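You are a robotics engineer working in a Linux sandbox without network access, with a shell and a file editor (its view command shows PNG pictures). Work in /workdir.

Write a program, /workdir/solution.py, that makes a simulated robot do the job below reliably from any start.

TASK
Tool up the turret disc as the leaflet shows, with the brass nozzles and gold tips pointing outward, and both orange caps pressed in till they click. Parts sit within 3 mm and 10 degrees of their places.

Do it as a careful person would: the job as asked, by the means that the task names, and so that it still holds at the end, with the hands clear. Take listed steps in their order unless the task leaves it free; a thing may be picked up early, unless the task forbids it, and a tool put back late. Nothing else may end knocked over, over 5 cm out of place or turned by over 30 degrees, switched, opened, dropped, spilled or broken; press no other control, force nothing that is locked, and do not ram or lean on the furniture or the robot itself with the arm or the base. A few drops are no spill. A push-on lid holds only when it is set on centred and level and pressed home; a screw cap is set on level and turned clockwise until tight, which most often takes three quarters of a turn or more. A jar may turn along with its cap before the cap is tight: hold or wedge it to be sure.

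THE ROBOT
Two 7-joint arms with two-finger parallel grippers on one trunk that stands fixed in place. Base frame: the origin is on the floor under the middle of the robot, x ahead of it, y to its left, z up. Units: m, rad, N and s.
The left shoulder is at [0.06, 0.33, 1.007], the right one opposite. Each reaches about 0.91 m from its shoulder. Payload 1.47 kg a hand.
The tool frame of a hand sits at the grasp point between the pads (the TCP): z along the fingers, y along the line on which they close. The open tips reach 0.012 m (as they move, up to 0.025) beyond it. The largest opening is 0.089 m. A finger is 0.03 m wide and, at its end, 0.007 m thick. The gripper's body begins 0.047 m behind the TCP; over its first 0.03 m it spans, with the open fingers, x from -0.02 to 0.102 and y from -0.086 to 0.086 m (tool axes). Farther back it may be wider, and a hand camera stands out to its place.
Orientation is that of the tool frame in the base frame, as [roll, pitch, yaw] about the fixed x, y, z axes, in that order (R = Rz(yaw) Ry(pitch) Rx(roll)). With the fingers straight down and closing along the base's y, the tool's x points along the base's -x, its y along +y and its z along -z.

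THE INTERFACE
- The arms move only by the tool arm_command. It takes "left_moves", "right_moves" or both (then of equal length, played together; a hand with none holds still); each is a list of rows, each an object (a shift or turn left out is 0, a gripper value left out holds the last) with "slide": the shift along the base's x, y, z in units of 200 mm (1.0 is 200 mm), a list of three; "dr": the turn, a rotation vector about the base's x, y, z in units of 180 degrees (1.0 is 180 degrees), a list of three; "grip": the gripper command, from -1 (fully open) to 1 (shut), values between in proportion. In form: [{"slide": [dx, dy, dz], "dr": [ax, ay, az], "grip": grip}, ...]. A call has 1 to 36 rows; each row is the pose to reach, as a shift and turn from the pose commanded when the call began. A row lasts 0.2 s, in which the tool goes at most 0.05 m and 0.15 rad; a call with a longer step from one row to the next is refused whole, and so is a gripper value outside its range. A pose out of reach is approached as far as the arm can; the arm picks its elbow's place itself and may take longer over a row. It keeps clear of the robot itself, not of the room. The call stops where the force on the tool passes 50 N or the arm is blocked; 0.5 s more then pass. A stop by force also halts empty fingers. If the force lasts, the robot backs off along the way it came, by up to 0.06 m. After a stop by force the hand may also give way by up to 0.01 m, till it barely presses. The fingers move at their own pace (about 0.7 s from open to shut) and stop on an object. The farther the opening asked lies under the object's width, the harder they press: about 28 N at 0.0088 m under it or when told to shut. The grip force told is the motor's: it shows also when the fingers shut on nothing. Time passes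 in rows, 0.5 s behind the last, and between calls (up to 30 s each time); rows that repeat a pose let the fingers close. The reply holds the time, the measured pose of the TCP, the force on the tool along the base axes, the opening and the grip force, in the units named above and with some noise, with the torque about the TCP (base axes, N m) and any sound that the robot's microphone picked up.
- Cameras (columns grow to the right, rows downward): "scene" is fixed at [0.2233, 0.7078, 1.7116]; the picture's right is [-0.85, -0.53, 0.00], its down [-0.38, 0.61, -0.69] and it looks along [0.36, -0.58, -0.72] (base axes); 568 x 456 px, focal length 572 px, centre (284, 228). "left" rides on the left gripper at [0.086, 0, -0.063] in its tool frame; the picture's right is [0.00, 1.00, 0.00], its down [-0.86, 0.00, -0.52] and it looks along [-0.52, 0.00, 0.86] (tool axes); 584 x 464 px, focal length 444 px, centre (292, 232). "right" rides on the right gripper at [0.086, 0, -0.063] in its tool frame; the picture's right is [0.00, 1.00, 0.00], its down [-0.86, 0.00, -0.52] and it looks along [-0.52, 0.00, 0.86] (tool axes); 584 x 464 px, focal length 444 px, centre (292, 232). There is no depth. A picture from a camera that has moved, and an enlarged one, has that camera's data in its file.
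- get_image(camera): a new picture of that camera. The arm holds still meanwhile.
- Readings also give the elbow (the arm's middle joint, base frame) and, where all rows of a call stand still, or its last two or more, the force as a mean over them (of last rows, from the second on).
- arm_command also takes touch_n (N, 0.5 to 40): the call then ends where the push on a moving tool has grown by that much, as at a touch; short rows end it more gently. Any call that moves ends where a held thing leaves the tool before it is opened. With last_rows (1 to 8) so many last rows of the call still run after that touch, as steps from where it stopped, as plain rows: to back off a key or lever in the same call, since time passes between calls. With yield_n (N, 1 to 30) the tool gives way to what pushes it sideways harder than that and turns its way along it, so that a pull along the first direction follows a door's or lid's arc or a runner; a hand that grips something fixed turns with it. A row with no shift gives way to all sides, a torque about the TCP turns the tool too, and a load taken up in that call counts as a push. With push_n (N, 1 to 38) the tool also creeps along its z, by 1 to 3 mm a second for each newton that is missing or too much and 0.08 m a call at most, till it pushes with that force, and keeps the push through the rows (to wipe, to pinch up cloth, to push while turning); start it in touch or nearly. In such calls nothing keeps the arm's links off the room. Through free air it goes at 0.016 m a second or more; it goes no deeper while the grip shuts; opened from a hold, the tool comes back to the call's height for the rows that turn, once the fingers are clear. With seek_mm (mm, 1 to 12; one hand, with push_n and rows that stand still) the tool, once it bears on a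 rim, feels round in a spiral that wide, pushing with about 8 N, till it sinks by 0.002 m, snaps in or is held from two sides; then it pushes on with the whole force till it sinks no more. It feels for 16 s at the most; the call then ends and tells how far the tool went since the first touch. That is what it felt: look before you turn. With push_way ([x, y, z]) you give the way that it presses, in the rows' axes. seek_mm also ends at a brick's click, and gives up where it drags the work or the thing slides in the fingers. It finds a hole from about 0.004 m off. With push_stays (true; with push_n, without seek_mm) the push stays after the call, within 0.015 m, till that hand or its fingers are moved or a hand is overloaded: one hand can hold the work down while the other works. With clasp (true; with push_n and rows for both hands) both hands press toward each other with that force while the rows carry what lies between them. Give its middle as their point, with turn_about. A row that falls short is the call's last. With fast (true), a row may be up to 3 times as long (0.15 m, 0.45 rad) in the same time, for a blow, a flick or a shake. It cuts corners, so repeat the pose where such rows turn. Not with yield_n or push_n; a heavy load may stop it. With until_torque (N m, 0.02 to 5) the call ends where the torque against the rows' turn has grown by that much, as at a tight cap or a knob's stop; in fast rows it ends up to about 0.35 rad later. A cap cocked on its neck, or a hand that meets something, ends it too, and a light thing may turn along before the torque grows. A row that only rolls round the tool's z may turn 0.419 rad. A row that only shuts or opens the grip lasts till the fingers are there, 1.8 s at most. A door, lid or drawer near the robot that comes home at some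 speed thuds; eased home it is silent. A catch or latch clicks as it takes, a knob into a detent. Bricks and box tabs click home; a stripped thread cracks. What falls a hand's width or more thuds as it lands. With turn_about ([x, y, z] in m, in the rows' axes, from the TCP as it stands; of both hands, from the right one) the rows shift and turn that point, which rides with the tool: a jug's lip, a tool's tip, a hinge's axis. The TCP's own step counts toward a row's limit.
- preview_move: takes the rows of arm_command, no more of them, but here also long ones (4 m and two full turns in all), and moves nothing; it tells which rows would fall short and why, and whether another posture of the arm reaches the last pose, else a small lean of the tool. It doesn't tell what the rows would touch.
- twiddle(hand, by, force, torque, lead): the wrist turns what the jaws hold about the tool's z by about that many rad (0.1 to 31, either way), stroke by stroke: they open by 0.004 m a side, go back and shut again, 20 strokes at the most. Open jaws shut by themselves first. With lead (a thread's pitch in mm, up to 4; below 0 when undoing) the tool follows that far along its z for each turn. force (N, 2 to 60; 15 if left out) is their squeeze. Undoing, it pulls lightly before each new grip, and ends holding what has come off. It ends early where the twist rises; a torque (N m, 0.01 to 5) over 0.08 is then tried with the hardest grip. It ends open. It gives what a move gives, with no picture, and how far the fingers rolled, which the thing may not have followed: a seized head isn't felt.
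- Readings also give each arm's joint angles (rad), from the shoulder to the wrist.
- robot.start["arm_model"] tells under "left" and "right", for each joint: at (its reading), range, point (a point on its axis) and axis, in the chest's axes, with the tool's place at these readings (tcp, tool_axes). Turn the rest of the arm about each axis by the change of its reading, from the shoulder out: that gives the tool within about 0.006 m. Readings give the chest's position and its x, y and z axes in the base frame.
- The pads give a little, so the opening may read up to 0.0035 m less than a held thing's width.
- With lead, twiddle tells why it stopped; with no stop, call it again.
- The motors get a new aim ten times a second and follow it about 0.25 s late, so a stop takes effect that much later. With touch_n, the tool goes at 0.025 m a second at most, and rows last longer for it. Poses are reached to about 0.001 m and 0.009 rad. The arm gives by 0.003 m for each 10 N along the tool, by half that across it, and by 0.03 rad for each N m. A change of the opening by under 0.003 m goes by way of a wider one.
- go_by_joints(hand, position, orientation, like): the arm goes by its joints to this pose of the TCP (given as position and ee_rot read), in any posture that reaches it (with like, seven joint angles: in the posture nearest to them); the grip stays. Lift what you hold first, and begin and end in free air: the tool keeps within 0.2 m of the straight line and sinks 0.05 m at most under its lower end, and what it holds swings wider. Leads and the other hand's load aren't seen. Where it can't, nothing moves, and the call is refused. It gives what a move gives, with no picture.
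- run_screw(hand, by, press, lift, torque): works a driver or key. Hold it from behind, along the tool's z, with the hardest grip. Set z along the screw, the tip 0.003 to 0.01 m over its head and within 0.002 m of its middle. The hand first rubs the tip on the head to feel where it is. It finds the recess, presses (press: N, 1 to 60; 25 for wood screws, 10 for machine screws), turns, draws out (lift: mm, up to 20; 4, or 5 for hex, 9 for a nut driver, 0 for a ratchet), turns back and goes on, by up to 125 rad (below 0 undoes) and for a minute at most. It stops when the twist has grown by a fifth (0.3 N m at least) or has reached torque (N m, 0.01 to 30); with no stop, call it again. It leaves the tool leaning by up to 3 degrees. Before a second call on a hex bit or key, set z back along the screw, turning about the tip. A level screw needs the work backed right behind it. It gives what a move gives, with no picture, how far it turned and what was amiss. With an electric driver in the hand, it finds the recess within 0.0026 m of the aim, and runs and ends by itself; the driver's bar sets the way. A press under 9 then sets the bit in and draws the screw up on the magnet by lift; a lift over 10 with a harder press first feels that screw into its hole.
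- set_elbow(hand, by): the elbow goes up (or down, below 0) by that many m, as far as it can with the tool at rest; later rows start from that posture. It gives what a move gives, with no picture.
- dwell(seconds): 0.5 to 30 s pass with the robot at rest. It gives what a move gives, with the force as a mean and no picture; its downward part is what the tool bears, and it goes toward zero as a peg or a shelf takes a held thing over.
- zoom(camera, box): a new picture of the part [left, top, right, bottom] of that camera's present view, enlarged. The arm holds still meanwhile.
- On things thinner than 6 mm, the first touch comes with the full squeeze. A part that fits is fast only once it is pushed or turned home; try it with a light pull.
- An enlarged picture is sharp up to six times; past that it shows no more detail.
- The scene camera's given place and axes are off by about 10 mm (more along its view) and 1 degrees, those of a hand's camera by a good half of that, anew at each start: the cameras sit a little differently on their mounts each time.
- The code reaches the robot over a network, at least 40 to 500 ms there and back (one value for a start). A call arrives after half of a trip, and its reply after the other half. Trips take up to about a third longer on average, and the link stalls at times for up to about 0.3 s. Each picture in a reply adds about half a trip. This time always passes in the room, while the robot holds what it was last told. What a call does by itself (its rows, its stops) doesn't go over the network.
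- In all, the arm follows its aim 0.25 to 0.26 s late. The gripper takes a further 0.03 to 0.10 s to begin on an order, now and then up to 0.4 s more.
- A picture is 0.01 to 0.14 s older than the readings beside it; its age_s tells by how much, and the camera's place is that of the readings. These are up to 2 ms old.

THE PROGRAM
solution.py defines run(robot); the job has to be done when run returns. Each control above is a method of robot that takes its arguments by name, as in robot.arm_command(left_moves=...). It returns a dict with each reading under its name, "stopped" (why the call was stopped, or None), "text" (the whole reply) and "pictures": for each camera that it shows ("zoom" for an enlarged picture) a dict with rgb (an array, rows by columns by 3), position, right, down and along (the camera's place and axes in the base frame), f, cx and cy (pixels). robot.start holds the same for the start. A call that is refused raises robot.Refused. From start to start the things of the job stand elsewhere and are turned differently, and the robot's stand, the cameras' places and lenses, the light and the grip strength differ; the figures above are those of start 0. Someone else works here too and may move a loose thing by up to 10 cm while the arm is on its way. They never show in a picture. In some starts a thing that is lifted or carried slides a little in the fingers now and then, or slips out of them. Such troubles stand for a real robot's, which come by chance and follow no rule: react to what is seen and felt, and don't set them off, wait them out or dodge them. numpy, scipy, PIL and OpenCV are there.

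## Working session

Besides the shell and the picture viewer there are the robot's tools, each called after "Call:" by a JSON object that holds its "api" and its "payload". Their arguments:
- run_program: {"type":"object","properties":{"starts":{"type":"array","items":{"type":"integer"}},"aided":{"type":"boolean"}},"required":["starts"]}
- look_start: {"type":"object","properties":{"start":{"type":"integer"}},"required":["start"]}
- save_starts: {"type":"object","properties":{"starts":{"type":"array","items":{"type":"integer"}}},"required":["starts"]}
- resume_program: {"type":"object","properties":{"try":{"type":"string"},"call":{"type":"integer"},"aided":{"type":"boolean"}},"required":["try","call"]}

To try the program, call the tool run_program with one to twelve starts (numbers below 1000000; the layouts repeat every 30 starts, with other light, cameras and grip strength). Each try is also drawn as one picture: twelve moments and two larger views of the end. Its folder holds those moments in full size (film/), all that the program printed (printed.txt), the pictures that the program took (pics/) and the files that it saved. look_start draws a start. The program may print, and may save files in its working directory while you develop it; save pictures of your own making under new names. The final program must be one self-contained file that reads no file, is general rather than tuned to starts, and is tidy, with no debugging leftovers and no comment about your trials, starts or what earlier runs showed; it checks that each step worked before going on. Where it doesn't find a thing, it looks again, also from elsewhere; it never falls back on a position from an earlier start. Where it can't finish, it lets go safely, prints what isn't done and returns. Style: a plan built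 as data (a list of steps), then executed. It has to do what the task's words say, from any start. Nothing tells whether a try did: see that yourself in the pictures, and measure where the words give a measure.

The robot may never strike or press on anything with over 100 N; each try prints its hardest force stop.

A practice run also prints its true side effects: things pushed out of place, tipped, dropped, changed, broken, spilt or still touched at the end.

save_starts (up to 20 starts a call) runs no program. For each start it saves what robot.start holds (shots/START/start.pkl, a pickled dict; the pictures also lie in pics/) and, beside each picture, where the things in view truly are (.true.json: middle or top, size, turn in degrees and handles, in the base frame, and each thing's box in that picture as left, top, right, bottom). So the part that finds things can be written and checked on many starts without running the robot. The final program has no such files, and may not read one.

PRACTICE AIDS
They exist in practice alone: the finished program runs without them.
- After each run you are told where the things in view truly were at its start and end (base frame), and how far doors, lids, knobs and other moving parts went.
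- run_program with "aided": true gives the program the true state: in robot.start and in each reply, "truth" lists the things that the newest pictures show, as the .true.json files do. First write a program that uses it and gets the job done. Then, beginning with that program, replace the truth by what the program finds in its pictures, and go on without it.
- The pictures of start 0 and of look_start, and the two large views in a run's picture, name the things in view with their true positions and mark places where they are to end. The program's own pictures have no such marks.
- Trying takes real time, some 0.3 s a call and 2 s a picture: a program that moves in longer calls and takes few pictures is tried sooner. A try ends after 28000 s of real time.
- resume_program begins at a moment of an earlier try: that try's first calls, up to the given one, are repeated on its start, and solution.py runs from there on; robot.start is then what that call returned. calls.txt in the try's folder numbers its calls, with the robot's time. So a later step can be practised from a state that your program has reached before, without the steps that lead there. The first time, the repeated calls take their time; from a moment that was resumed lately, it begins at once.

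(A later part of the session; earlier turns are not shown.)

```bash
cd /workdir; cat src/e_job.py; cat dev/harness.py dev/e14.py dev/build.sh
```

```text
# ------------------------------------------------------------------ the work

DISC_VIEWS = ((0, 31, 0.30), (0, 44, 0.27), (-80, 12, 0.27), (0, 8, 0.26), (80, 12, 0.27))     # heading, lean, distance
WIDE_VIEWS = ((80, 2, 0.33), (0, 12, 0.33), (0, 40, 0.35), (-80, 2, 0.33))
CLOSE_VIEWS = ((-100, 2, 0.25), (-30, 25, 0.25), (30, 5, 0.24), (100, 5, 0.25))
HELD_VIEWS = ((40, -60), (40, 60), (75, 0))                                                    # swing, heading


@dataclass
class Hold:
    """The part in a hand: `load` has its pose in the tool frame, which holds good while `known`."""
    arm: Arm
    load: Thing
    gap: float
    known: bool
    doubts: int = 0


class Job:
    def __init__(self, robot):
        self.robot = robot
        self.arms = [Arm(robot, "left"), Arm(robot, "right")]
        self.disc = None
        self.fixtures = {}
        self.loose = []
        self.mounted = {}
        self.hold = None
        self.last_seen = None       # where the part in work was before it went missing
        self.hemmed_in = False      # whether something unseen kept the fingers from it
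        self.failed = []            # the stances in which taking a part has failed

    @property
    def things(self):
        return [self.disc, *self.fixtures.values(), *self.loose, *self.mounted.values()]

    @property
    def table(self):
        return self.disc.pose.p[2] - DISC_HEIGHT

    @property
    def meeting(self):
        """Where the hands meet: between the shoulders, clear of everything on the table."""
        return (self.arms[0].shoulder + self.arms[1].shoulder) * [0.5, 0.5, 0] + [0.56, 0, self.table + 0.32]

    def other(self, arm):
        return self.arms[arm is self.arms[0]]

    def place_of(self, step):
        foot, hidden = step.kind.seated
        pose = self.disc.pose @ upright([0, 0, foot], station_angle(step.station)) @ Pose([BORE_CIRCLE, 0, 0])
        return Thing(step.kind, pose, pose.p[2] + hidden)

    # -- getting about

    def room(self, arm, stance, opening):
        """The least room that the hand and its load have, over the disc's level and from the things."""
        if not self.disc:
            return np.inf
        bodies = [(hand_shape(round(max(arm.gap, opening or 0), 3)), stance)]
        if self.hold and self.hold.arm is arm:
            bodies.append((self.hold.load.kind.shape, stance @ self.hold.load.pose))
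        over_disc = min(pose.outward(shape.skin)[:, 2].min() for shape, pose in bodies) - self.disc.pose.p[2]
        return min(over_disc, *(gaps(shape, pose, self.things, 0.05).min() for shape, pose in bodies))

    def go_round(self, arm, goal, opening=None):
        """Up, across as low as is safe, and down."""
        start, clearance = arm.stance, 0.045 if self.hold and not self.hold.known else 0.016
        for height in max(start.p[2], goal.p[2]) + np.arange(0, 0.25, 0.01):
            first, last = (arm.within_reach(stance.at_height(height)) for stance in (start, goal))
            across = [arm.within_reach(stance) for stance in between(first, last)]
            if all(self.room(arm, stance, opening) > clearance for stance in across):
                break
        up, down = ([arm.within_reach(s) for s in between(a, b, 0.02)] if abs(a.p[2] - b.p[2]) > MM else []
                    for a, b in ((start, start.at_height(height)), (goal.at_height(height), goal)))
        arm.follow(up + across + down, opening)

    def rest(self, arm):
        if np.linalg.norm(arm.stance.p - arm.rest.p) > 0.01:
            self.go_round(arm, arm.rest)
            arm.take_rest_posture()

    def travel(self, arm, goal, opening=None):
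        self.rest(self.other(arm))
        self.go_round(arm, goal, opening)

    def look_round(self, target, viewpoints, arm=None):
        arm = arm or min(self.arms, key=lambda arm: np.linalg.norm(arm.shoulder - target))
        views = []
        for heading, lean, distance in viewpoints:
            stance = arm.viewpoint(target, arm.bearing(target) + np.radians(heading) * arm.sign, np.radians(lean), distance)
            while self.room(arm, stance, WIDEST) < 0.03:
                stance = arm.within_reach(stance + UP * 0.01)
            self.travel(arm, stance, WIDEST)
            views.append(arm.look())
        return views

    # -- finding things

    def find_the_disc(self):
        left = self.arms[0]
        for ahead, aside in ((0.58, 0), (0.58, 0.25), (0.72, 0.1), (0.45, 0.1), (0.58, -0.15)):
            centre = np.array([left.shoulder[0] + ahead, aside, left.shoulder[2] - 0.25])
            disc = find_disc([self.look_round(centre + [0, y, 0], [(0, 31, 0.42)], left)[0] for y in (0.09, 0, -0.09)], centre)
            if disc and disc.score > SURE:
                self.disc = disc
                return
        raise GiveUp("the disc was not found")

    def calibrate(self):
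        views = []
        for arm in self.arms:
            views += self.look_round(self.disc.pose.p, DISC_VIEWS, arm)
            self.disc = calibrated(self.disc, views)
        if self.disc.score < 1.5 * SURE:
            raise Retry("the cameras' pictures of the disc don't agree")
        self.fixtures[TABLE] = Thing(TABLE, upright(self.disc.pose.p - UP * DISC_HEIGHT))
        self.note_slab(BASE_PLATE, views[:len(DISC_VIEWS)], self.disc.pose.p, [self.disc])

    def note_slab(self, kind, views, centre, others):
        found = find_slab(kind, views, centre, self.table, others)
        note("slab", found)
        if found.score > 0.75 * SURE:
            self.fixtures[kind] = found

    def note_racked(self, views, centre):
        """Renews what is known of the racks in these views and of the parts in them."""
        found = [thing for thing in find_racked(views, centre, self.table)
                 if self.disc.distance(thing.middle * [1, 1, 0] + UP * self.disc.pose.p[2]) > 0.01]
        self.loose = found + [thing for thing in self.loose if all(np.linalg.norm(thing.middle - new.middle) > 0.025 for new in found)
                              and not all(view.shows(thing.middle[None], ())[0] for view in views)]
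        for rack, stages in RACKS.items():
            members = [thing.pose.p for thing in self.loose if thing.kind.stage in stages]
            if any(thing.kind.stage in stages for thing in found):
                self.note_slab(rack, views, (np.min(members, axis=0) + np.max(members, axis=0)) / 2, found)

    def missing(self, kind):
        """How many parts of this kind are not accounted for."""
        listed = sum(names.count(kind.name) for names in STATION_LIST.values())
        return listed - sum(thing.kind is kind for thing in self.things)

    def find_the_parts(self):
        for ahead, aside in ((0.03, -0.32), (0.03, 0.32), (0.12, 0.25), (0.12, -0.25), (0, -0.5), (0, 0.5)):
            if any(self.missing(kind) > 0 for kind in KINDS.values()):
                centre = self.disc.pose.p + [ahead, aside, 0.04 - DISC_HEIGHT]
                self.note_racked(self.look_round(centre, WIDE_VIEWS), centre)

    def search(self, kind):
        """Looks for a part all over the table, beginning where it was last seen, and gives it if it is astray."""
        middle = self.disc.pose.p + [0, 0, 0.04 - DISC_HEIGHT]
        near = middle if self.last_seen is None else np.array([max(self.last_seen[0], middle[0] - 0.04), self.last_seen[1], middle[2]])
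        centres = [middle + [ahead, aside, 0] for ahead in (-0.04, 0.15) for aside in np.arange(-0.6, 0.61, 0.2)]
        for centre in sorted([near] + centres, key=lambda centre: np.linalg.norm(centre - near)):
            views = self.look_round(centre, WIDE_VIEWS)
            part = find_stray(kind, views, centre, self.table, self.things)
            note("stray", centre, part)
            if part and part.score > 0.7 * SURE:
                part = find_stray(kind, self.look_round(part.middle, CLOSE_VIEWS), part.middle, self.table, self.things, part)
                note("stray close", part)
                if part.score > 0.9 * SURE:
                    return part
            elif centre is near:
                self.note_racked(views, centre)
                if self.missing(kind) <= 0:
                    return None
        raise GiveUp(f"the {kind.name} was not found")

    def sits(self, place, views, freedoms):
        """Whether the views show the part at its place."""
        seen = fitted(place, views, freedoms + (YAW,) * place.kind.keyed, self.things, reaches=(8, 4, 2))
        note("seated", seen, place)
        return seen.score > 0.6 * SURE and at_place(seen, place)

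    def inspect(self):
        """Shows the held part to the other hand's camera and so learns how it sits in the fingers."""
        hold = self.hold
        arm, other = hold.arm, self.other(hold.arm)
        stances = [arm.facing(self.meeting, np.radians(50), heading) for heading in np.radians([0, -90, 90])]
        stance = min(stances, key=lambda s: arm.sign * (s @ hold.load.pose).R[1, 2] + 0.2 * abs(s.heading))
        self.travel(arm, stance)
        views = []
        for swing, heading in np.radians(HELD_VIEWS):
            self.go_round(other, other.facing((stance @ hold.load.pose).outward(hold.load.kind.shape.middle), swing, heading).drawn_back(0.17), WIDEST)
            views.append(other.look())
        views.append(arm.look())
        hand = views[-1].hand
        part = find_held(Thing(hold.load.kind, hand @ hold.load.pose), hand, arm.gap, views)
        note("held", part, Thing(hold.load.kind, hand @ hold.load.pose))
        if not part or part.score < 0.7 * SURE:
            hold.doubts += 1
            raise Retry("it can't be made out in the fingers")
        hold.load.pose, hold.gap, hold.known = hand.inverse() @ part.pose, arm.gap, True

    # -- handling

    def close_on(self, errand):
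        """Makes sure that the part is where the errand has it, and grips it. Gives the hold."""
        arm, part, grip, stance = errand.arm, errand.part, errand.grip, errand.stance
        standoff = 0.15 if self.hold else 0.075
        self.failed.append(stance)
        self.go_round(arm, arm.within_reach(stance.drawn_back(standoff)), grip.width + errand.spare)
        view = arm.look()
        sideways = [np.r_[view.eye.R[:, k] @ part.pose.R, 0, 0, 0] for k in (0, 1)]
        seen = fitted(part, [view], sideways, errand.around, reaches=(10, 6, 3, 2))
        note("hover", seen, part)
        if seen.score < SURE / 2 or np.linalg.norm(seen.pose.p - part.pose.p) > 4 * MM:
            raise Retry("it is no longer where it was seen")
        arm.move(stance.drawn_back(0.03))
        arm.feel(stance, stance.R[:, 2], 8)
        short = np.linalg.norm(arm.stance.p - stance.p)
        if short < 3 * MM:
            if arm.stopped:
                arm.move(arm.stance.drawn_back(0.5 * MM))
            arm.open_to(0)
        if short >= 3 * MM or abs(arm.gap - grip.width) > 4 * MM:
            self.hemmed_in = short >= 3 * MM and not self.hold
            note("short", short * 1e3, arm.gap)
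            self.let_go(arm, grip.width + errand.spare, standoff)
            raise Retry("the fingers did not close on it")
        self.failed.pop()
        held = grip.pose.inverse() + arm.pose.inward(stance.p) * [1, 0, 1]
        return Hold(arm, Thing(part.kind, held), arm.gap, known=part.in_hole)

    def let_go(self, arm, opening, length=0.06):
        arm.open_to(opening)
        arm.move(arm.stance.drawn_back(length))

    def pick_up(self, step):
        """Takes a part for the step, a stray one first, and draws it out of its hole."""
        parts = [part for part in self.loose if part.kind is step.kind]
        strays = [part for part in parts if not part.in_hole]
        errand = self.choose(step, lambda grips: [option for part in strays or parts for option in pick_ups(self.arms, part, grips, self.things)])
        if strays and (self.hemmed_in or not errand):
            return self.nudge(strays[0])
        if not errand:
            raise GiveUp(f"no {step.kind.name} is within reach")
        arm, part = errand.arm, errand.part
        for each in (self.other(arm), arm):
            self.rest(each)
        try:
            self.hold = self.close_on(errand)
        finally:
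            self.lose_sight_of(part)
        arm.heard_click = False
        axis = part.pose.R[:, 2]
        arm.move(arm.stance + (step.kind.racked[1] + 0.008) * (axis * np.sign(axis[2]) if abs(axis[2]) > 0.8 else UP), step=0.012)

    def choose(self, step, options):
        """The best errand by a grip that can seat the part, or else by any grip."""
        errand = (best_errand(options(seating_grips(step.kind)), self.place_of(step), self.things, self.failed)
                  or best_errand(options(spare_grips(step.kind)), None, self.things, self.failed))
        note("errand", step, errand)
        return errand

    def lose_sight_of(self, part):
        self.loose.remove(part)
        self.last_seen = part.middle

    def nudge(self, part):
        """Draws a part that can't be gripped into the open, in two strokes."""
        nudge = best_nudge(self.arms, part, self.things, self.failed)
        if not nudge:
            raise GiveUp(f"the {part.kind.name} lies where it can't be gripped")
        arm, stance, way = nudge
        note("nudge", arm.side, stance.p, way)
        self.failed.append(stance)
        self.hemmed_in = False
        try:
            self.travel(arm, arm.within_reach(stance + UP * 0.03), 0.0)
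            for start in (stance, stance + way * STROKE / 2):
                arm.move(start + UP * 0.012)
                arm.feel(start + UP * -0.005, -UP, 3, step=2 * MM)
                arm.command(between(arm.stance, arm.stance + way * STROKE, 2 * MM, eased=False), push_n=4, push_way=[0, 0, -1])
                arm.move(arm.stance + UP * 0.012, step=4 * MM)
        finally:
            self.lose_sight_of(part)

    def hand_over(self, step):
        """Passes the part to the other hand, by a grip that can seat it if there is one."""
        hold = self.hold
        giver, taker = hold.arm, self.other(hold.arm)
        errand = self.choose(step, lambda grips: hand_overs(giver, hold.load, taker, grips, self.meeting))
        if not errand:
            hold.doubts += 2
            raise Retry("the other hand can't take it over")
        self.rest(taker)
        self.go_round(giver, giver.stance_of(errand.part.pose @ hold.load.pose.inverse()))
        hold.known = False
        self.hold = self.close_on(errand)
        self.hold.known = False
        self.let_go(giver, giver.gap + OPEN_TO_LEAVE, 0.16)

    def seat(self, step, home):
        """Lowers the part into its hole by touch, lets go and checks that it sits there."""
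        hold, place = self.hold, self.place_of(step)
        arm, depth = hold.arm, step.kind.seated[1]
        if abs(arm.roll(home)) > np.radians(140):
            self.rest(arm)
        self.travel(arm, home + UP * (depth + HOVER))
        hold.known = False
        arm.feel(home + UP * -0.006, -UP, 8)
        note("down", arm.pose.p - home.p)
        if arm.gap > hold.gap / 2 and arm.pose.p[2] - home.p[2] > (4 if step.kind.stage == "cap" else 1.5) * MM:
            arm.command([arm.stance] * 2, push_n=12, seek_mm=4 + 2 * hold.doubts, push_way=[0, 0, -1])
            note("seek", arm.pose.p - home.p)
        entered = arm.gap > hold.gap / 2 and arm.pose.p[2] - home.p[2] < depth / 2
        if step.kind.stage == "cap":
            for _ in range(2):
                if entered and not arm.heard_click:
                    arm.feel(arm.stance + UP * -0.008, -UP, 12, step=2 * MM)
            entered = entered and arm.heard_click
        if not entered:
            hold.doubts += 1
            raise Retry("it did not go in")
        self.hold, self.last_seen = None, place.middle
        self.let_go(arm, hold.gap + OPEN_TO_LEAVE, 0.07)
        if not (self.sits(place, [arm.look()], (Z,)) or self.sits(place, self.look_round(place.middle, CLOSE_VIEWS), (X, Y, Z))):
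            raise Retry("it does not sit at its place")
        self.mounted[step] = place

    def put_aside(self):
        """Lays the held part down where the table is free."""
        hold = self.hold
        arm, options = hold.arm, []
        for ahead, aside, heading in product((-0.04, 0.0, 0.04), np.arange(0, 0.54, 0.015), np.radians([0, -90, 90])):
            stance = leaning(self.disc.pose.p + [ahead, aside * arm.sign, 0], heading, np.radians(10))
            lowest = min((stance @ hold.load.pose).outward(hold.load.kind.shape.skin)[:, 2].min(), stance.outward(hand_shape(0.0).skin)[:, 2].min())
            stance = stance + UP * (self.table - lowest)
            options.append((min(strain(arm, stance, 0.1), 50), stance))
        raised = [thing for thing in self.things if thing.kind is not TABLE]
        _, stance = cheapest(options, lambda s, _: min(crowding(s, arm.gap + OPEN_TO_LEAVE, raised), 20)
                             + 20 * ramp(gaps(hold.load.kind.shape, s @ hold.load.pose, raised).min(), 0.02, 0))
        self.travel(arm, stance + UP * 0.06)
        arm.feel(stance + UP * -0.03, -UP, 5)
        self.hold, self.last_seen = None, arm.pose.p
        self.let_go(arm, arm.gap + OPEN_TO_LEAVE)

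    # -- one step

    def advance(self, step):
        """Does the next thing that the step needs."""
        hold, place = self.hold, self.place_of(step)
        if not hold and self.missing(step.kind) > 0:
            part = self.search(step.kind)
            if part and at_place(part, place) and (step.kind.stage != "cap" or any(arm.heard_click for arm in self.arms)):
                self.mounted[step] = place
            elif part:
                self.loose.append(part)
        elif not hold:
            self.pick_up(step)
        elif hold.doubts > 2:
            self.put_aside()
        elif not hold.known:
            self.inspect()
        elif home := seating(hold.arm, hold.load.pose, hold.gap, place, self.things)[1]:
            self.seat(step, home)
        else:
            self.hand_over(step)

    def take_stock(self):
        """After a mishap: lets things come to rest and feels whether the part is still in the hand."""
        reply = self.robot.dwell(seconds=2)
        for arm in self.arms:
            arm.read(reply)
        if self.hold and self.hold.arm.gap < 5 * MM:
            self.hold, self.last_seen = None, self.hold.arm.pose.p
        elif self.hold:
            self.hold.known = False

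    def carry_out(self, step):
        self.failed = []
        for arm in self.arms:
            arm.heard_click = False
        for _ in range(40):
            try:
                self.advance(step)
            except (Retry, self.robot.Refused) as trouble:
                print(f"{step}: {trouble}")
                self.take_stock()
            if step in self.mounted:
                return
        raise GiveUp(f"the {step} could not be fitted")


def at_place(part, place):
    off = place.pose.inverse() @ part.pose
    return np.linalg.norm(off.p) < 3.5 * MM and off.tilt < np.radians(7) and (not part.kind.keyed or abs(off.yaw) < np.radians(9))


import pickle as _pk
class _Spy:
    def __init__(s,robot):
        s._r=robot; s.start=robot.start; s.Refused=robot.Refused; s.n=0; s.last=robot.start; s.truth=None
        s.pf=open('pics.pkl','wb'); s.lf=open('log.txt','w'); s.tag=''; s.calls=0; s.drop_rows=None
    def log(s,*a): print(*a,file=s.lf,flush=True)
    def __getattr__(s,name):
        f=getattr(s._r,name)
        def g(**k):
            r=inject(s,name,f,k) if name=='arm_command' and s.drop_rows is not None and len(k)==1 else f(**k); s.calls+=1
            if 'time' in r and 'left_position' in r:
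                s.last=r; side='left' if 'left_moves' in k else 'right' if 'right_moves' in k else k.get('hand','left')
                o={a:b for a,b in k.items() if not a.endswith('_moves') and a not in('position','orientation','like','hand')}
                s.log('  #%d %.1f %s %s n=%d %s p %s F %s gap %.4f q %s'%(s.calls,r['time'],name[:6],side[0],len(k.get(side+'_moves',[])),o or '',r[side+'_position'],r[side+'_force'],r[side+'_finger_gap'],np.round(r[side+'_joint angles'],2).tolist()),(r['stopped'] or '')[:70],r.get('heard') or '')
            for key,p in (r.get('pictures') or {}).items():
                cam=k.get('camera',key)
                s.truth=r.get('truth')
                _pk.dump(dict(p,side=cam,truth=s.truth,gap=s.last.get(cam+'_finger_gap'),name='%03d_%s'%(s.n,s.tag),call=s.calls),s.pf); s.pf.flush()
                s.log('  #%d pic %03d %s'%(s.calls,s.n,cam)); s.n+=1
            return r
        return g
np.set_printoptions(precision=4,suppress=True,linewidth=200)
def desc(t): return '%s p %s yaw %.1f tilt %.1f s %.2f'%(t.kind.name,t.pose.p,np.degrees(t.pose.yaw),np.degrees(t.pose.tilt),t.score)
SPY=None
def true_near(t):
    if not(SPY and SPY.truth and t.kind.stage): return []
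    m=t.pose.outward(t.kind.shape.middle-[0,0,0.0035*(t.kind.stage=='holder')])
    T=sorted([x for x in SPY.truth if t.kind.name in x['name']],key=lambda x:np.linalg.norm(np.array(x['centre'])-m))
    return ['TRUE',((np.array(T[0]['centre'])-m)*1e3).round(1),T[0]['yaw'],T[0]['tilt'],'(%.0f %.0f)'%(np.degrees(t.pose.yaw),np.degrees(t.pose.tilt))] if T else ['TRUE none']
def note(tag,*a):
    out=[]
    if len(a)==2 and isinstance(a[0],Thing):
        d=a[1].pose.inverse()@a[0].pose
        out=['d',((a[0].pose.p-a[1].pose.p)*1e3).round(1),'rot',np.degrees(a[1].pose.R@rotvec(d.R)).round(1),'s %.2f'%a[0].score]
        out+=true_near(a[0])
    elif tag=='errand' and a[1]:
        e=a[1]; out=['=====',a[0],e.arm.side,e.part.pose.p,'tilt %.0f head %.0f lean %.0f glean %.0f spare %.0f gcost %.1f w %.1f'%(*np.degrees([e.part.pose.tilt,e.stance.heading,steepness(e.stance),e.grip.lean]),e.spare*1e3,e.grip.cost,e.grip.width*1e3)]
    else: out=[(x*1e3).round(1) if isinstance(x,np.ndarray) else desc(x)+' '+' '.join(map(str,true_near(x))) if isinstance(x,Thing) else x for x in a]
    (SPY.log if SPY else print)(tag,*out)
_look=Arm.look
def _look2(s):
    v=_look(s)
    if SPY: SPY.hand=v.hand
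    return v
Arm.look=_look2
def inject(robot,name,f,k):
    """Dev only: lets the held part fall at a random row of a long move."""
    side='left' if 'left_moves' in k else 'right'; rows=k[side+'_moves']; n=robot.drop_rows
    if n>=len(rows): robot.drop_rows-=len(rows); return f(**k)
    robot.drop_rows=None; gap=robot.last[side+'_finger_gap']
    rows=[dict(r) for r in rows[:n+3]]; rows[n]['grip']=1-2*(gap+0.008)/WIDEST
    rows+=[dict(rows[-1],grip=rows[n]['grip'])]*2+[dict(rows[-1],grip=1.0)]*2
    r=dict(f(**{side+'_moves':rows})); r['stopped']='stopped: the held thing left the tool (forced)'; return r
DROP=0.45
def run(robot):
    global SPY
    import time
    robot=SPY=_Spy(robot); job=Job(robot); plan=make_plan()
    rng=np.random.default_rng(int(abs(robot.start['left_position'][0])*1e4+robot.start['pictures']['scene']['f']*100)+SEED)
    for a in job.arms: a.take_rest_posture()
    job.find_the_disc(); job.calibrate(); job.find_the_parts()
    note('disc',job.disc); _pk.dump({a.side:(a.camera.on_hand.p,a.camera.on_hand.R,a.camera.mount) for a in job.arms},open('cams.pkl','wb'))
    note('missing',[k.name for k in KINDS.values() if job.missing(k)])
    todo=set(); seat=job.seat; travel=job.travel; adv=job.advance; sf=open('states.pkl','wb')
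    def seat2(step,home):
        if step in todo: todo.remove(step); robot.drop_rows=int(rng.integers(3,22)); note('FORCED',step)
        try: seat(step,home)
        finally: robot.drop_rows=None
    def adv2(step):
        h=job.hold
        _pk.dump(dict(step=str(step),call=robot.calls,pic=robot.n,things=[(x.kind.name,x.pose.p,x.pose.R,x.floor) for x in job.things],hold=h and (h.arm.side,h.load.pose.p,h.load.pose.R,h.gap,h.known)),sf); sf.flush()
        try: adv(step)
        except Exception as e: note('EXC',type(e).__name__,e); raise
    job.seat=seat2; job.advance=adv2; bad=set(); t0=time.time()
    for step in plan:
        if step.station in bad: continue
        robot.tag=step.kind.name.replace(' ','_')+str(step.station); note('STEP',step,'%.0f'%(time.time()-t0))
        if rng.random()<DROP: todo.add(step)
        try: job.carry_out(step)
        except GiveUp as e:
            print('GIVEUP',step,e); bad.add(step.station)
            if job.hold: job.put_aside()
            if job.missing(step.kind)>0 : job.mounted[Step(step.kind,-len(bad))]=Thing(step.kind,upright([2,len(bad),0]))
            job.fixtures.update({t:t for t in job.loose if not t.in_hole}); job.loose=[t for t in job.loose if t.in_hole]
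    robot.tag='end'; job.look_round(job.disc.pose.p+[0,0,0.04],WIDE_VIEWS[1:3])
    for a in job.arms: job.rest(a)
#!/bin/bash
cd /workdir; cat src/[a-z]_*.py dev/harness.py dev/$1.py > solution.py; echo "$2" >> solution.py; python -m pyflakes solution.py 2>/dev/null | head; python -c "import ast;ast.parse(open('solution.py').read())"
```

Call:
{"api": "run_program", "payload": {"starts": [1,3,5], "aided": true}}

```text
start 1: the program ran to its end; ended at 4651 s after 1329 calls; force stops 0; side effects: tu sleeve on the floor; tu turner on the floor; picture: runs/020_start1/film.png
truly, at the start (base frame, m): round holder middle [0.598, 0.4, 0.781], turned 180.0 degrees; square holder middle [0.598, 0.318, 0.781], turned -90.0 degrees; round holder middle [0.598, 0.24, 0.781], turned 90.0 degrees; square holder middle [0.681, 0.4, 0.781], turned 180.0 degrees; round holder middle [0.683, 0.32, 0.781], turned 0.0 degrees; square holder middle [0.681, 0.24, 0.781], turned 180.0 degrees; red sleeve middle [0.585, -0.32, 0.768], turned -90.0 degrees; spot drill middle [0.755, -0.245, 0.785], turned -90.0 degrees; yellow sleeve middle [0.585, -0.395, 0.768], turned -90.0 degrees; twist drill middle [0.755, -0.32, 0.8], turned -90.0 degrees; green sleeve middle [0.585, -0.245, 0.768], turned -90.0 degrees; reamer middle [0.755, -0.395, 0.793], turned -90.0 degrees; roughing tool middle [0.663, -0.395, 0.79], turned 180.0 degrees; finishing tool middle [0.663, -0.245, 0.79], turned 180.0 degrees; chamfering tool middle [0.663, -0.32, 0.79], turned 180.0 degrees; blanking cap middle [0.8, 0.355, 0.762], turned 180.0 degrees
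truly, at the end (base frame, m): round holder middle [0.57, 0.0, 0.797], turned 179.0 degrees; square holder middle [0.752, 0.0, 0.797], turned 0.0 degrees; round holder middle [0.724, -0.064, 0.797], turned -43.0 degrees; square holder middle [0.595, 0.065, 0.797], turned 136.0 degrees; round holder middle [0.724, 0.063, 0.797], turned 47.0 degrees; square holder middle [0.595, -0.065, 0.797], turned -135.0 degrees; spot drill middle [0.755, -0.245, 0.785], turned -90.0 degrees; yellow sleeve middle [0.724, 0.063, 0.826], turned -32.0 degrees; twist drill middle [0.724, 0.063, 0.856], turned 39.0 degrees; green sleeve middle [0.724, -0.063, 0.826], turned 135.0 degrees; reamer middle [0.723, -0.063, 0.849], turned -65.0 degrees; roughing tool middle [0.197, -0.497, 0.008], turned -170.0 degrees; finishing tool middle [0.756, -0.001, 0.846], turned 0.0 degrees; chamfering tool middle [0.591, -0.069, 0.846], turned -135.0 degrees; blanking cap middle [0.66, -0.09, 0.798], turned 151.0 degrees; blanking cap middle [0.66, 0.09, 0.798], turned 147.0 degrees
round holder at station 1: the left arm did not get there (stopped: the held thing left the tool (forced))
square holder at station 2: the left arm did not get there (stopped: the held thing left the tool (forced))
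round holder at station 4: the left arm did not get there (stopped: the held thing left the tool (forced))
square holder at station 5: the left arm did not get there (stopped: the held thing left the tool (forced))
cap at station 3: the left arm did not get there (stopped: the held thing left the tool (forced))
red sleeve at station 1: the right arm did not get there (stopped: the held thing left the tool (forced))
GIVEUP red sleeve at station 1 the red sleeve was not found
yellow sleeve at station 4: the right arm did not get there (out of reach)
green sleeve at station 6: the right arm did not get there (stopped: the held thing left the tool (forced))
twist drill at station 4: the right arm did not get there (stopped: the held thing left the tool (forced))
twist drill at station 4: it is no longer where it was seen
twist drill at station 4: it is no longer where it was seen
twist drill at station 4: it is no longer where it was seen
twist drill at station 4: it is no longer where it was seen
twist drill at station 4: it is no longer where it was seen
twist drill at station 4: it is no longer where it was seen
twist drill at station 4: it is no longer where it was seen
twist drill at station 4: it is no longer where it was seen
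twist drill at station 4: it is no longer where it was seen
twist drill at station 4: it is no longer where it was seen
twist drill at station 4: it is no longer where it was seen
twist drill at station 4: it is no longer where it was seen
roughing tool at station 2: the right arm did not get there (stopped: the held thing left the tool (forced))
GIVEUP roughing tool at station 2 the roughing tool was not found
chamfering tool at station 8: the right arm did not get there (stopped: the held thing left the tool (forced))

start 3: the program ran to its end; ended at 3949 s after 1142 calls; force stops 0; side effects: none; picture: runs/020_start3/film.png
truly, at the start (base frame, m): round holder middle [0.598, 0.4, 0.781], turned 180.0 degrees; square holder middle [0.598, 0.318, 0.781], turned -90.0 degrees; round holder middle [0.598, 0.24, 0.781], turned 90.0 degrees; square holder middle [0.681, 0.4, 0.781], turned 180.0 degrees; round holder middle [0.683, 0.32, 0.781], turned 0.0 degrees; square holder middle [0.681, 0.24, 0.781], turned 180.0 degrees; spot drill middle [0.755, -0.245, 0.785], turned -90.0 degrees; yellow sleeve middle [0.585, -0.395, 0.768], turned -90.0 degrees; twist drill middle [0.755, -0.32, 0.8], turned -90.0 degrees; green sleeve middle [0.585, -0.245, 0.768], turned -90.0 degrees; reamer middle [0.755, -0.395, 0.793], turned -90.0 degrees; roughing tool middle [0.663, -0.395, 0.79], turned 180.0 degrees; finishing tool middle [0.663, -0.245, 0.79], turned 180.0 degrees; chamfering tool middle [0.663, -0.32, 0.79], turned 180.0 degrees; blanking cap middle [0.8, 0.355, 0.762], turned 180.0 degrees; blanking cap middle [0.8, 0.285, 0.762], turned 180.0 degrees
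truly, at the end (base frame, m): round holder middle [0.57, 0.0, 0.797], turned -178.0 degrees; square holder middle [0.911, -0.051, 0.762], turned 131.0 degrees; round holder middle [0.724, 0.063, 0.797], turned 44.0 degrees; square holder middle [0.595, -0.065, 0.797], turned -134.0 degrees; round holder middle [0.724, -0.064, 0.797], turned -46.0 degrees; square holder middle [0.169, 0.118, 0.068], turned 110.0 degrees; red sleeve middle [0.57, 0.0, 0.826], turned -70.0 degrees; spot drill middle [0.57, 0.0, 0.841], turned -27.0 degrees; yellow sleeve middle [0.724, 0.063, 0.826], turned 160.0 degrees; twist drill middle [0.724, 0.063, 0.856], turned -56.0 degrees; green sleeve middle [0.724, -0.063, 0.826], turned -115.0 degrees; reamer middle [0.723, -0.063, 0.849], turned -39.0 degrees; roughing tool middle [0.663, -0.395, 0.79], turned 180.0 degrees; finishing tool middle [0.663, -0.245, 0.79], turned 180.0 degrees; chamfering tool middle [0.592, -0.068, 0.846], turned -136.0 degrees; blanking cap middle [0.66, -0.09, 0.798], turned 170.0 degrees
square holder at station 2: the left arm did not get there (stopped: the held thing left the tool (forced))
GIVEUP square holder at station 2 the square holder was not found
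square holder at station 5: the left arm did not get there (stopped: the held thing left the tool (forced))
square holder at station 5: it is no longer where it was seen
square holder at station 5: it is no longer where it was seen
square holder at station 5: it is no longer where it was seen
square holder at station 5: it is no longer where it was seen
square holder at station 5: it is no longer where it was seen
square holder at station 5: it is no longer where it was seen
square holder at station 5: it is no longer where it was seen
square holder at station 5: it is no longer where it was seen
square holder at station 5: it is no longer where it was seen
square holder at station 5: it is no longer where it was seen
square holder at station 5: it is no longer where it was seen
square holder at station 5: the left arm did not get there (stopped in row 24 (left hand): the held thing left the tool; the commanded pose is now the measured one)
square holder at station 5: the left arm did not get there (stopped in row 1 (left hand): the held thing left the tool; the commanded pose is now the measured one)
GIVEUP square holder at station 5 the square holder was not found
cap at station 7: the left arm did not get there (stopped: the held thing left the tool (forced))
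yellow sleeve at station 4: the right arm did not get there (stopped: the held thing left the tool (forced))
spot drill at station 1: the right arm did not get there (stopped: the held thing left the tool (forced))
reamer at station 6: the right arm did not get there (stopped: the held thing left the tool (forced))

start 5: the program ran to its end; ended at 3265 s after 1002 calls; force stops 0; side effects: tu drill on the floor; picture: runs/020_start5/film.png
truly, at the start (base frame, m): round holder middle [0.598, 0.4, 0.781], turned 180.0 degrees; square holder middle [0.598, 0.318, 0.781], turned -90.0 degrees; round holder middle [0.598, 0.24, 0.781], turned 90.0 degrees; square holder middle [0.681, 0.4, 0.781], turned 180.0 degrees; round holder middle [0.683, 0.32, 0.781], turned 0.0 degrees; square holder middle [0.681, 0.24, 0.781], turned 180.0 degrees; red sleeve middle [0.585, -0.32, 0.768], turned -90.0 degrees; spot drill middle [0.755, -0.245, 0.785], turned -90.0 degrees; yellow sleeve middle [0.585, -0.395, 0.768], turned -90.0 degrees; twist drill middle [0.755, -0.32, 0.8], turned -90.0 degrees; green sleeve middle [0.585, -0.245, 0.768], turned -90.0 degrees; reamer middle [0.755, -0.395, 0.793], turned -90.0 degrees; roughing tool middle [0.663, -0.395, 0.79], turned 180.0 degrees; finishing tool middle [0.663, -0.245, 0.79], turned 180.0 degrees; chamfering tool middle [0.663, -0.32, 0.79], turned 180.0 degrees; blanking cap middle [0.8, 0.355, 0.762], turned 180.0 degrees
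truly, at the end (base frame, m): round holder middle [0.57, 0.0, 0.797], turned -179.0 degrees; square holder middle [0.752, 0.0, 0.797], turned 0.0 degrees; round holder middle [0.724, 0.063, 0.797], turned 48.0 degrees; square holder middle [0.595, 0.064, 0.797], turned 135.0 degrees; round holder middle [0.724, -0.064, 0.797], turned -44.0 degrees; square holder middle [0.595, -0.066, 0.797], turned -133.0 degrees; red sleeve middle [0.57, -0.001, 0.826], turned -104.0 degrees; spot drill middle [0.373, -0.24, 0.006], turned -121.0 degrees; yellow sleeve middle [0.724, 0.063, 0.826], turned -21.0 degrees; twist drill middle [0.723, 0.063, 0.856], turned 0.0 degrees; green sleeve middle [0.723, -0.064, 0.826], turned 91.0 degrees; reamer middle [0.724, -0.064, 0.849], turned -55.0 degrees; roughing tool middle [0.592, 0.068, 0.846], turned 135.0 degrees; finishing tool middle [0.756, -0.001, 0.846], turned 0.0 degrees; chamfering tool middle [0.592, -0.069, 0.846], turned -132.0 degrees; blanking cap middle [0.66, -0.09, 0.798], turned 125.0 degrees
round holder at station 4: the left arm did not get there (stopped in row 6 (left hand): the held thing left the tool; the commanded pose is now the measured one)
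round holder at station 4: -1.1752808988764047 is not a number from -1 to 1
round holder at station 6: the left arm did not get there (stopped: the held thing left the tool (forced))
round holder at station 6: it can't be made out in the fingers
round holder at station 6: it can't be made out in the fingers
round holder at station 6: it can't be made out in the fingers
round holder at station 6: it is no longer where it was seen
cap at station 3: the left arm did not get there (stopped in row 12 (left hand): the held thing left the tool; the commanded pose is now the measured one)
red sleeve at station 1: the right arm did not get there (stopped: the held thing left the tool (forced))
yellow sleeve at station 4: the right arm did not get there (stopped: the held thing left the tool (forced))
green sleeve at station 6: the right arm did not get there (stopped: the held thing left the tool (forced))
spot drill at station 1: the right arm did not get there (stopped: the held thing left the tool (forced))
spot drill at station 1: the right arm did not get there (stopped in row 20 (right hand): the held thing left the tool; the commanded pose is now the measured one)
GIVEUP spot drill at station 1 the spot drill was not found
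twist drill at station 4: the right arm did not get there (stopped: the held thing left the tool (forced))
twist drill at station 4: it is no longer where it was seen
twist drill at station 4: it is no longer where it was seen
twist drill at station 4: it is no longer where it was seen
```

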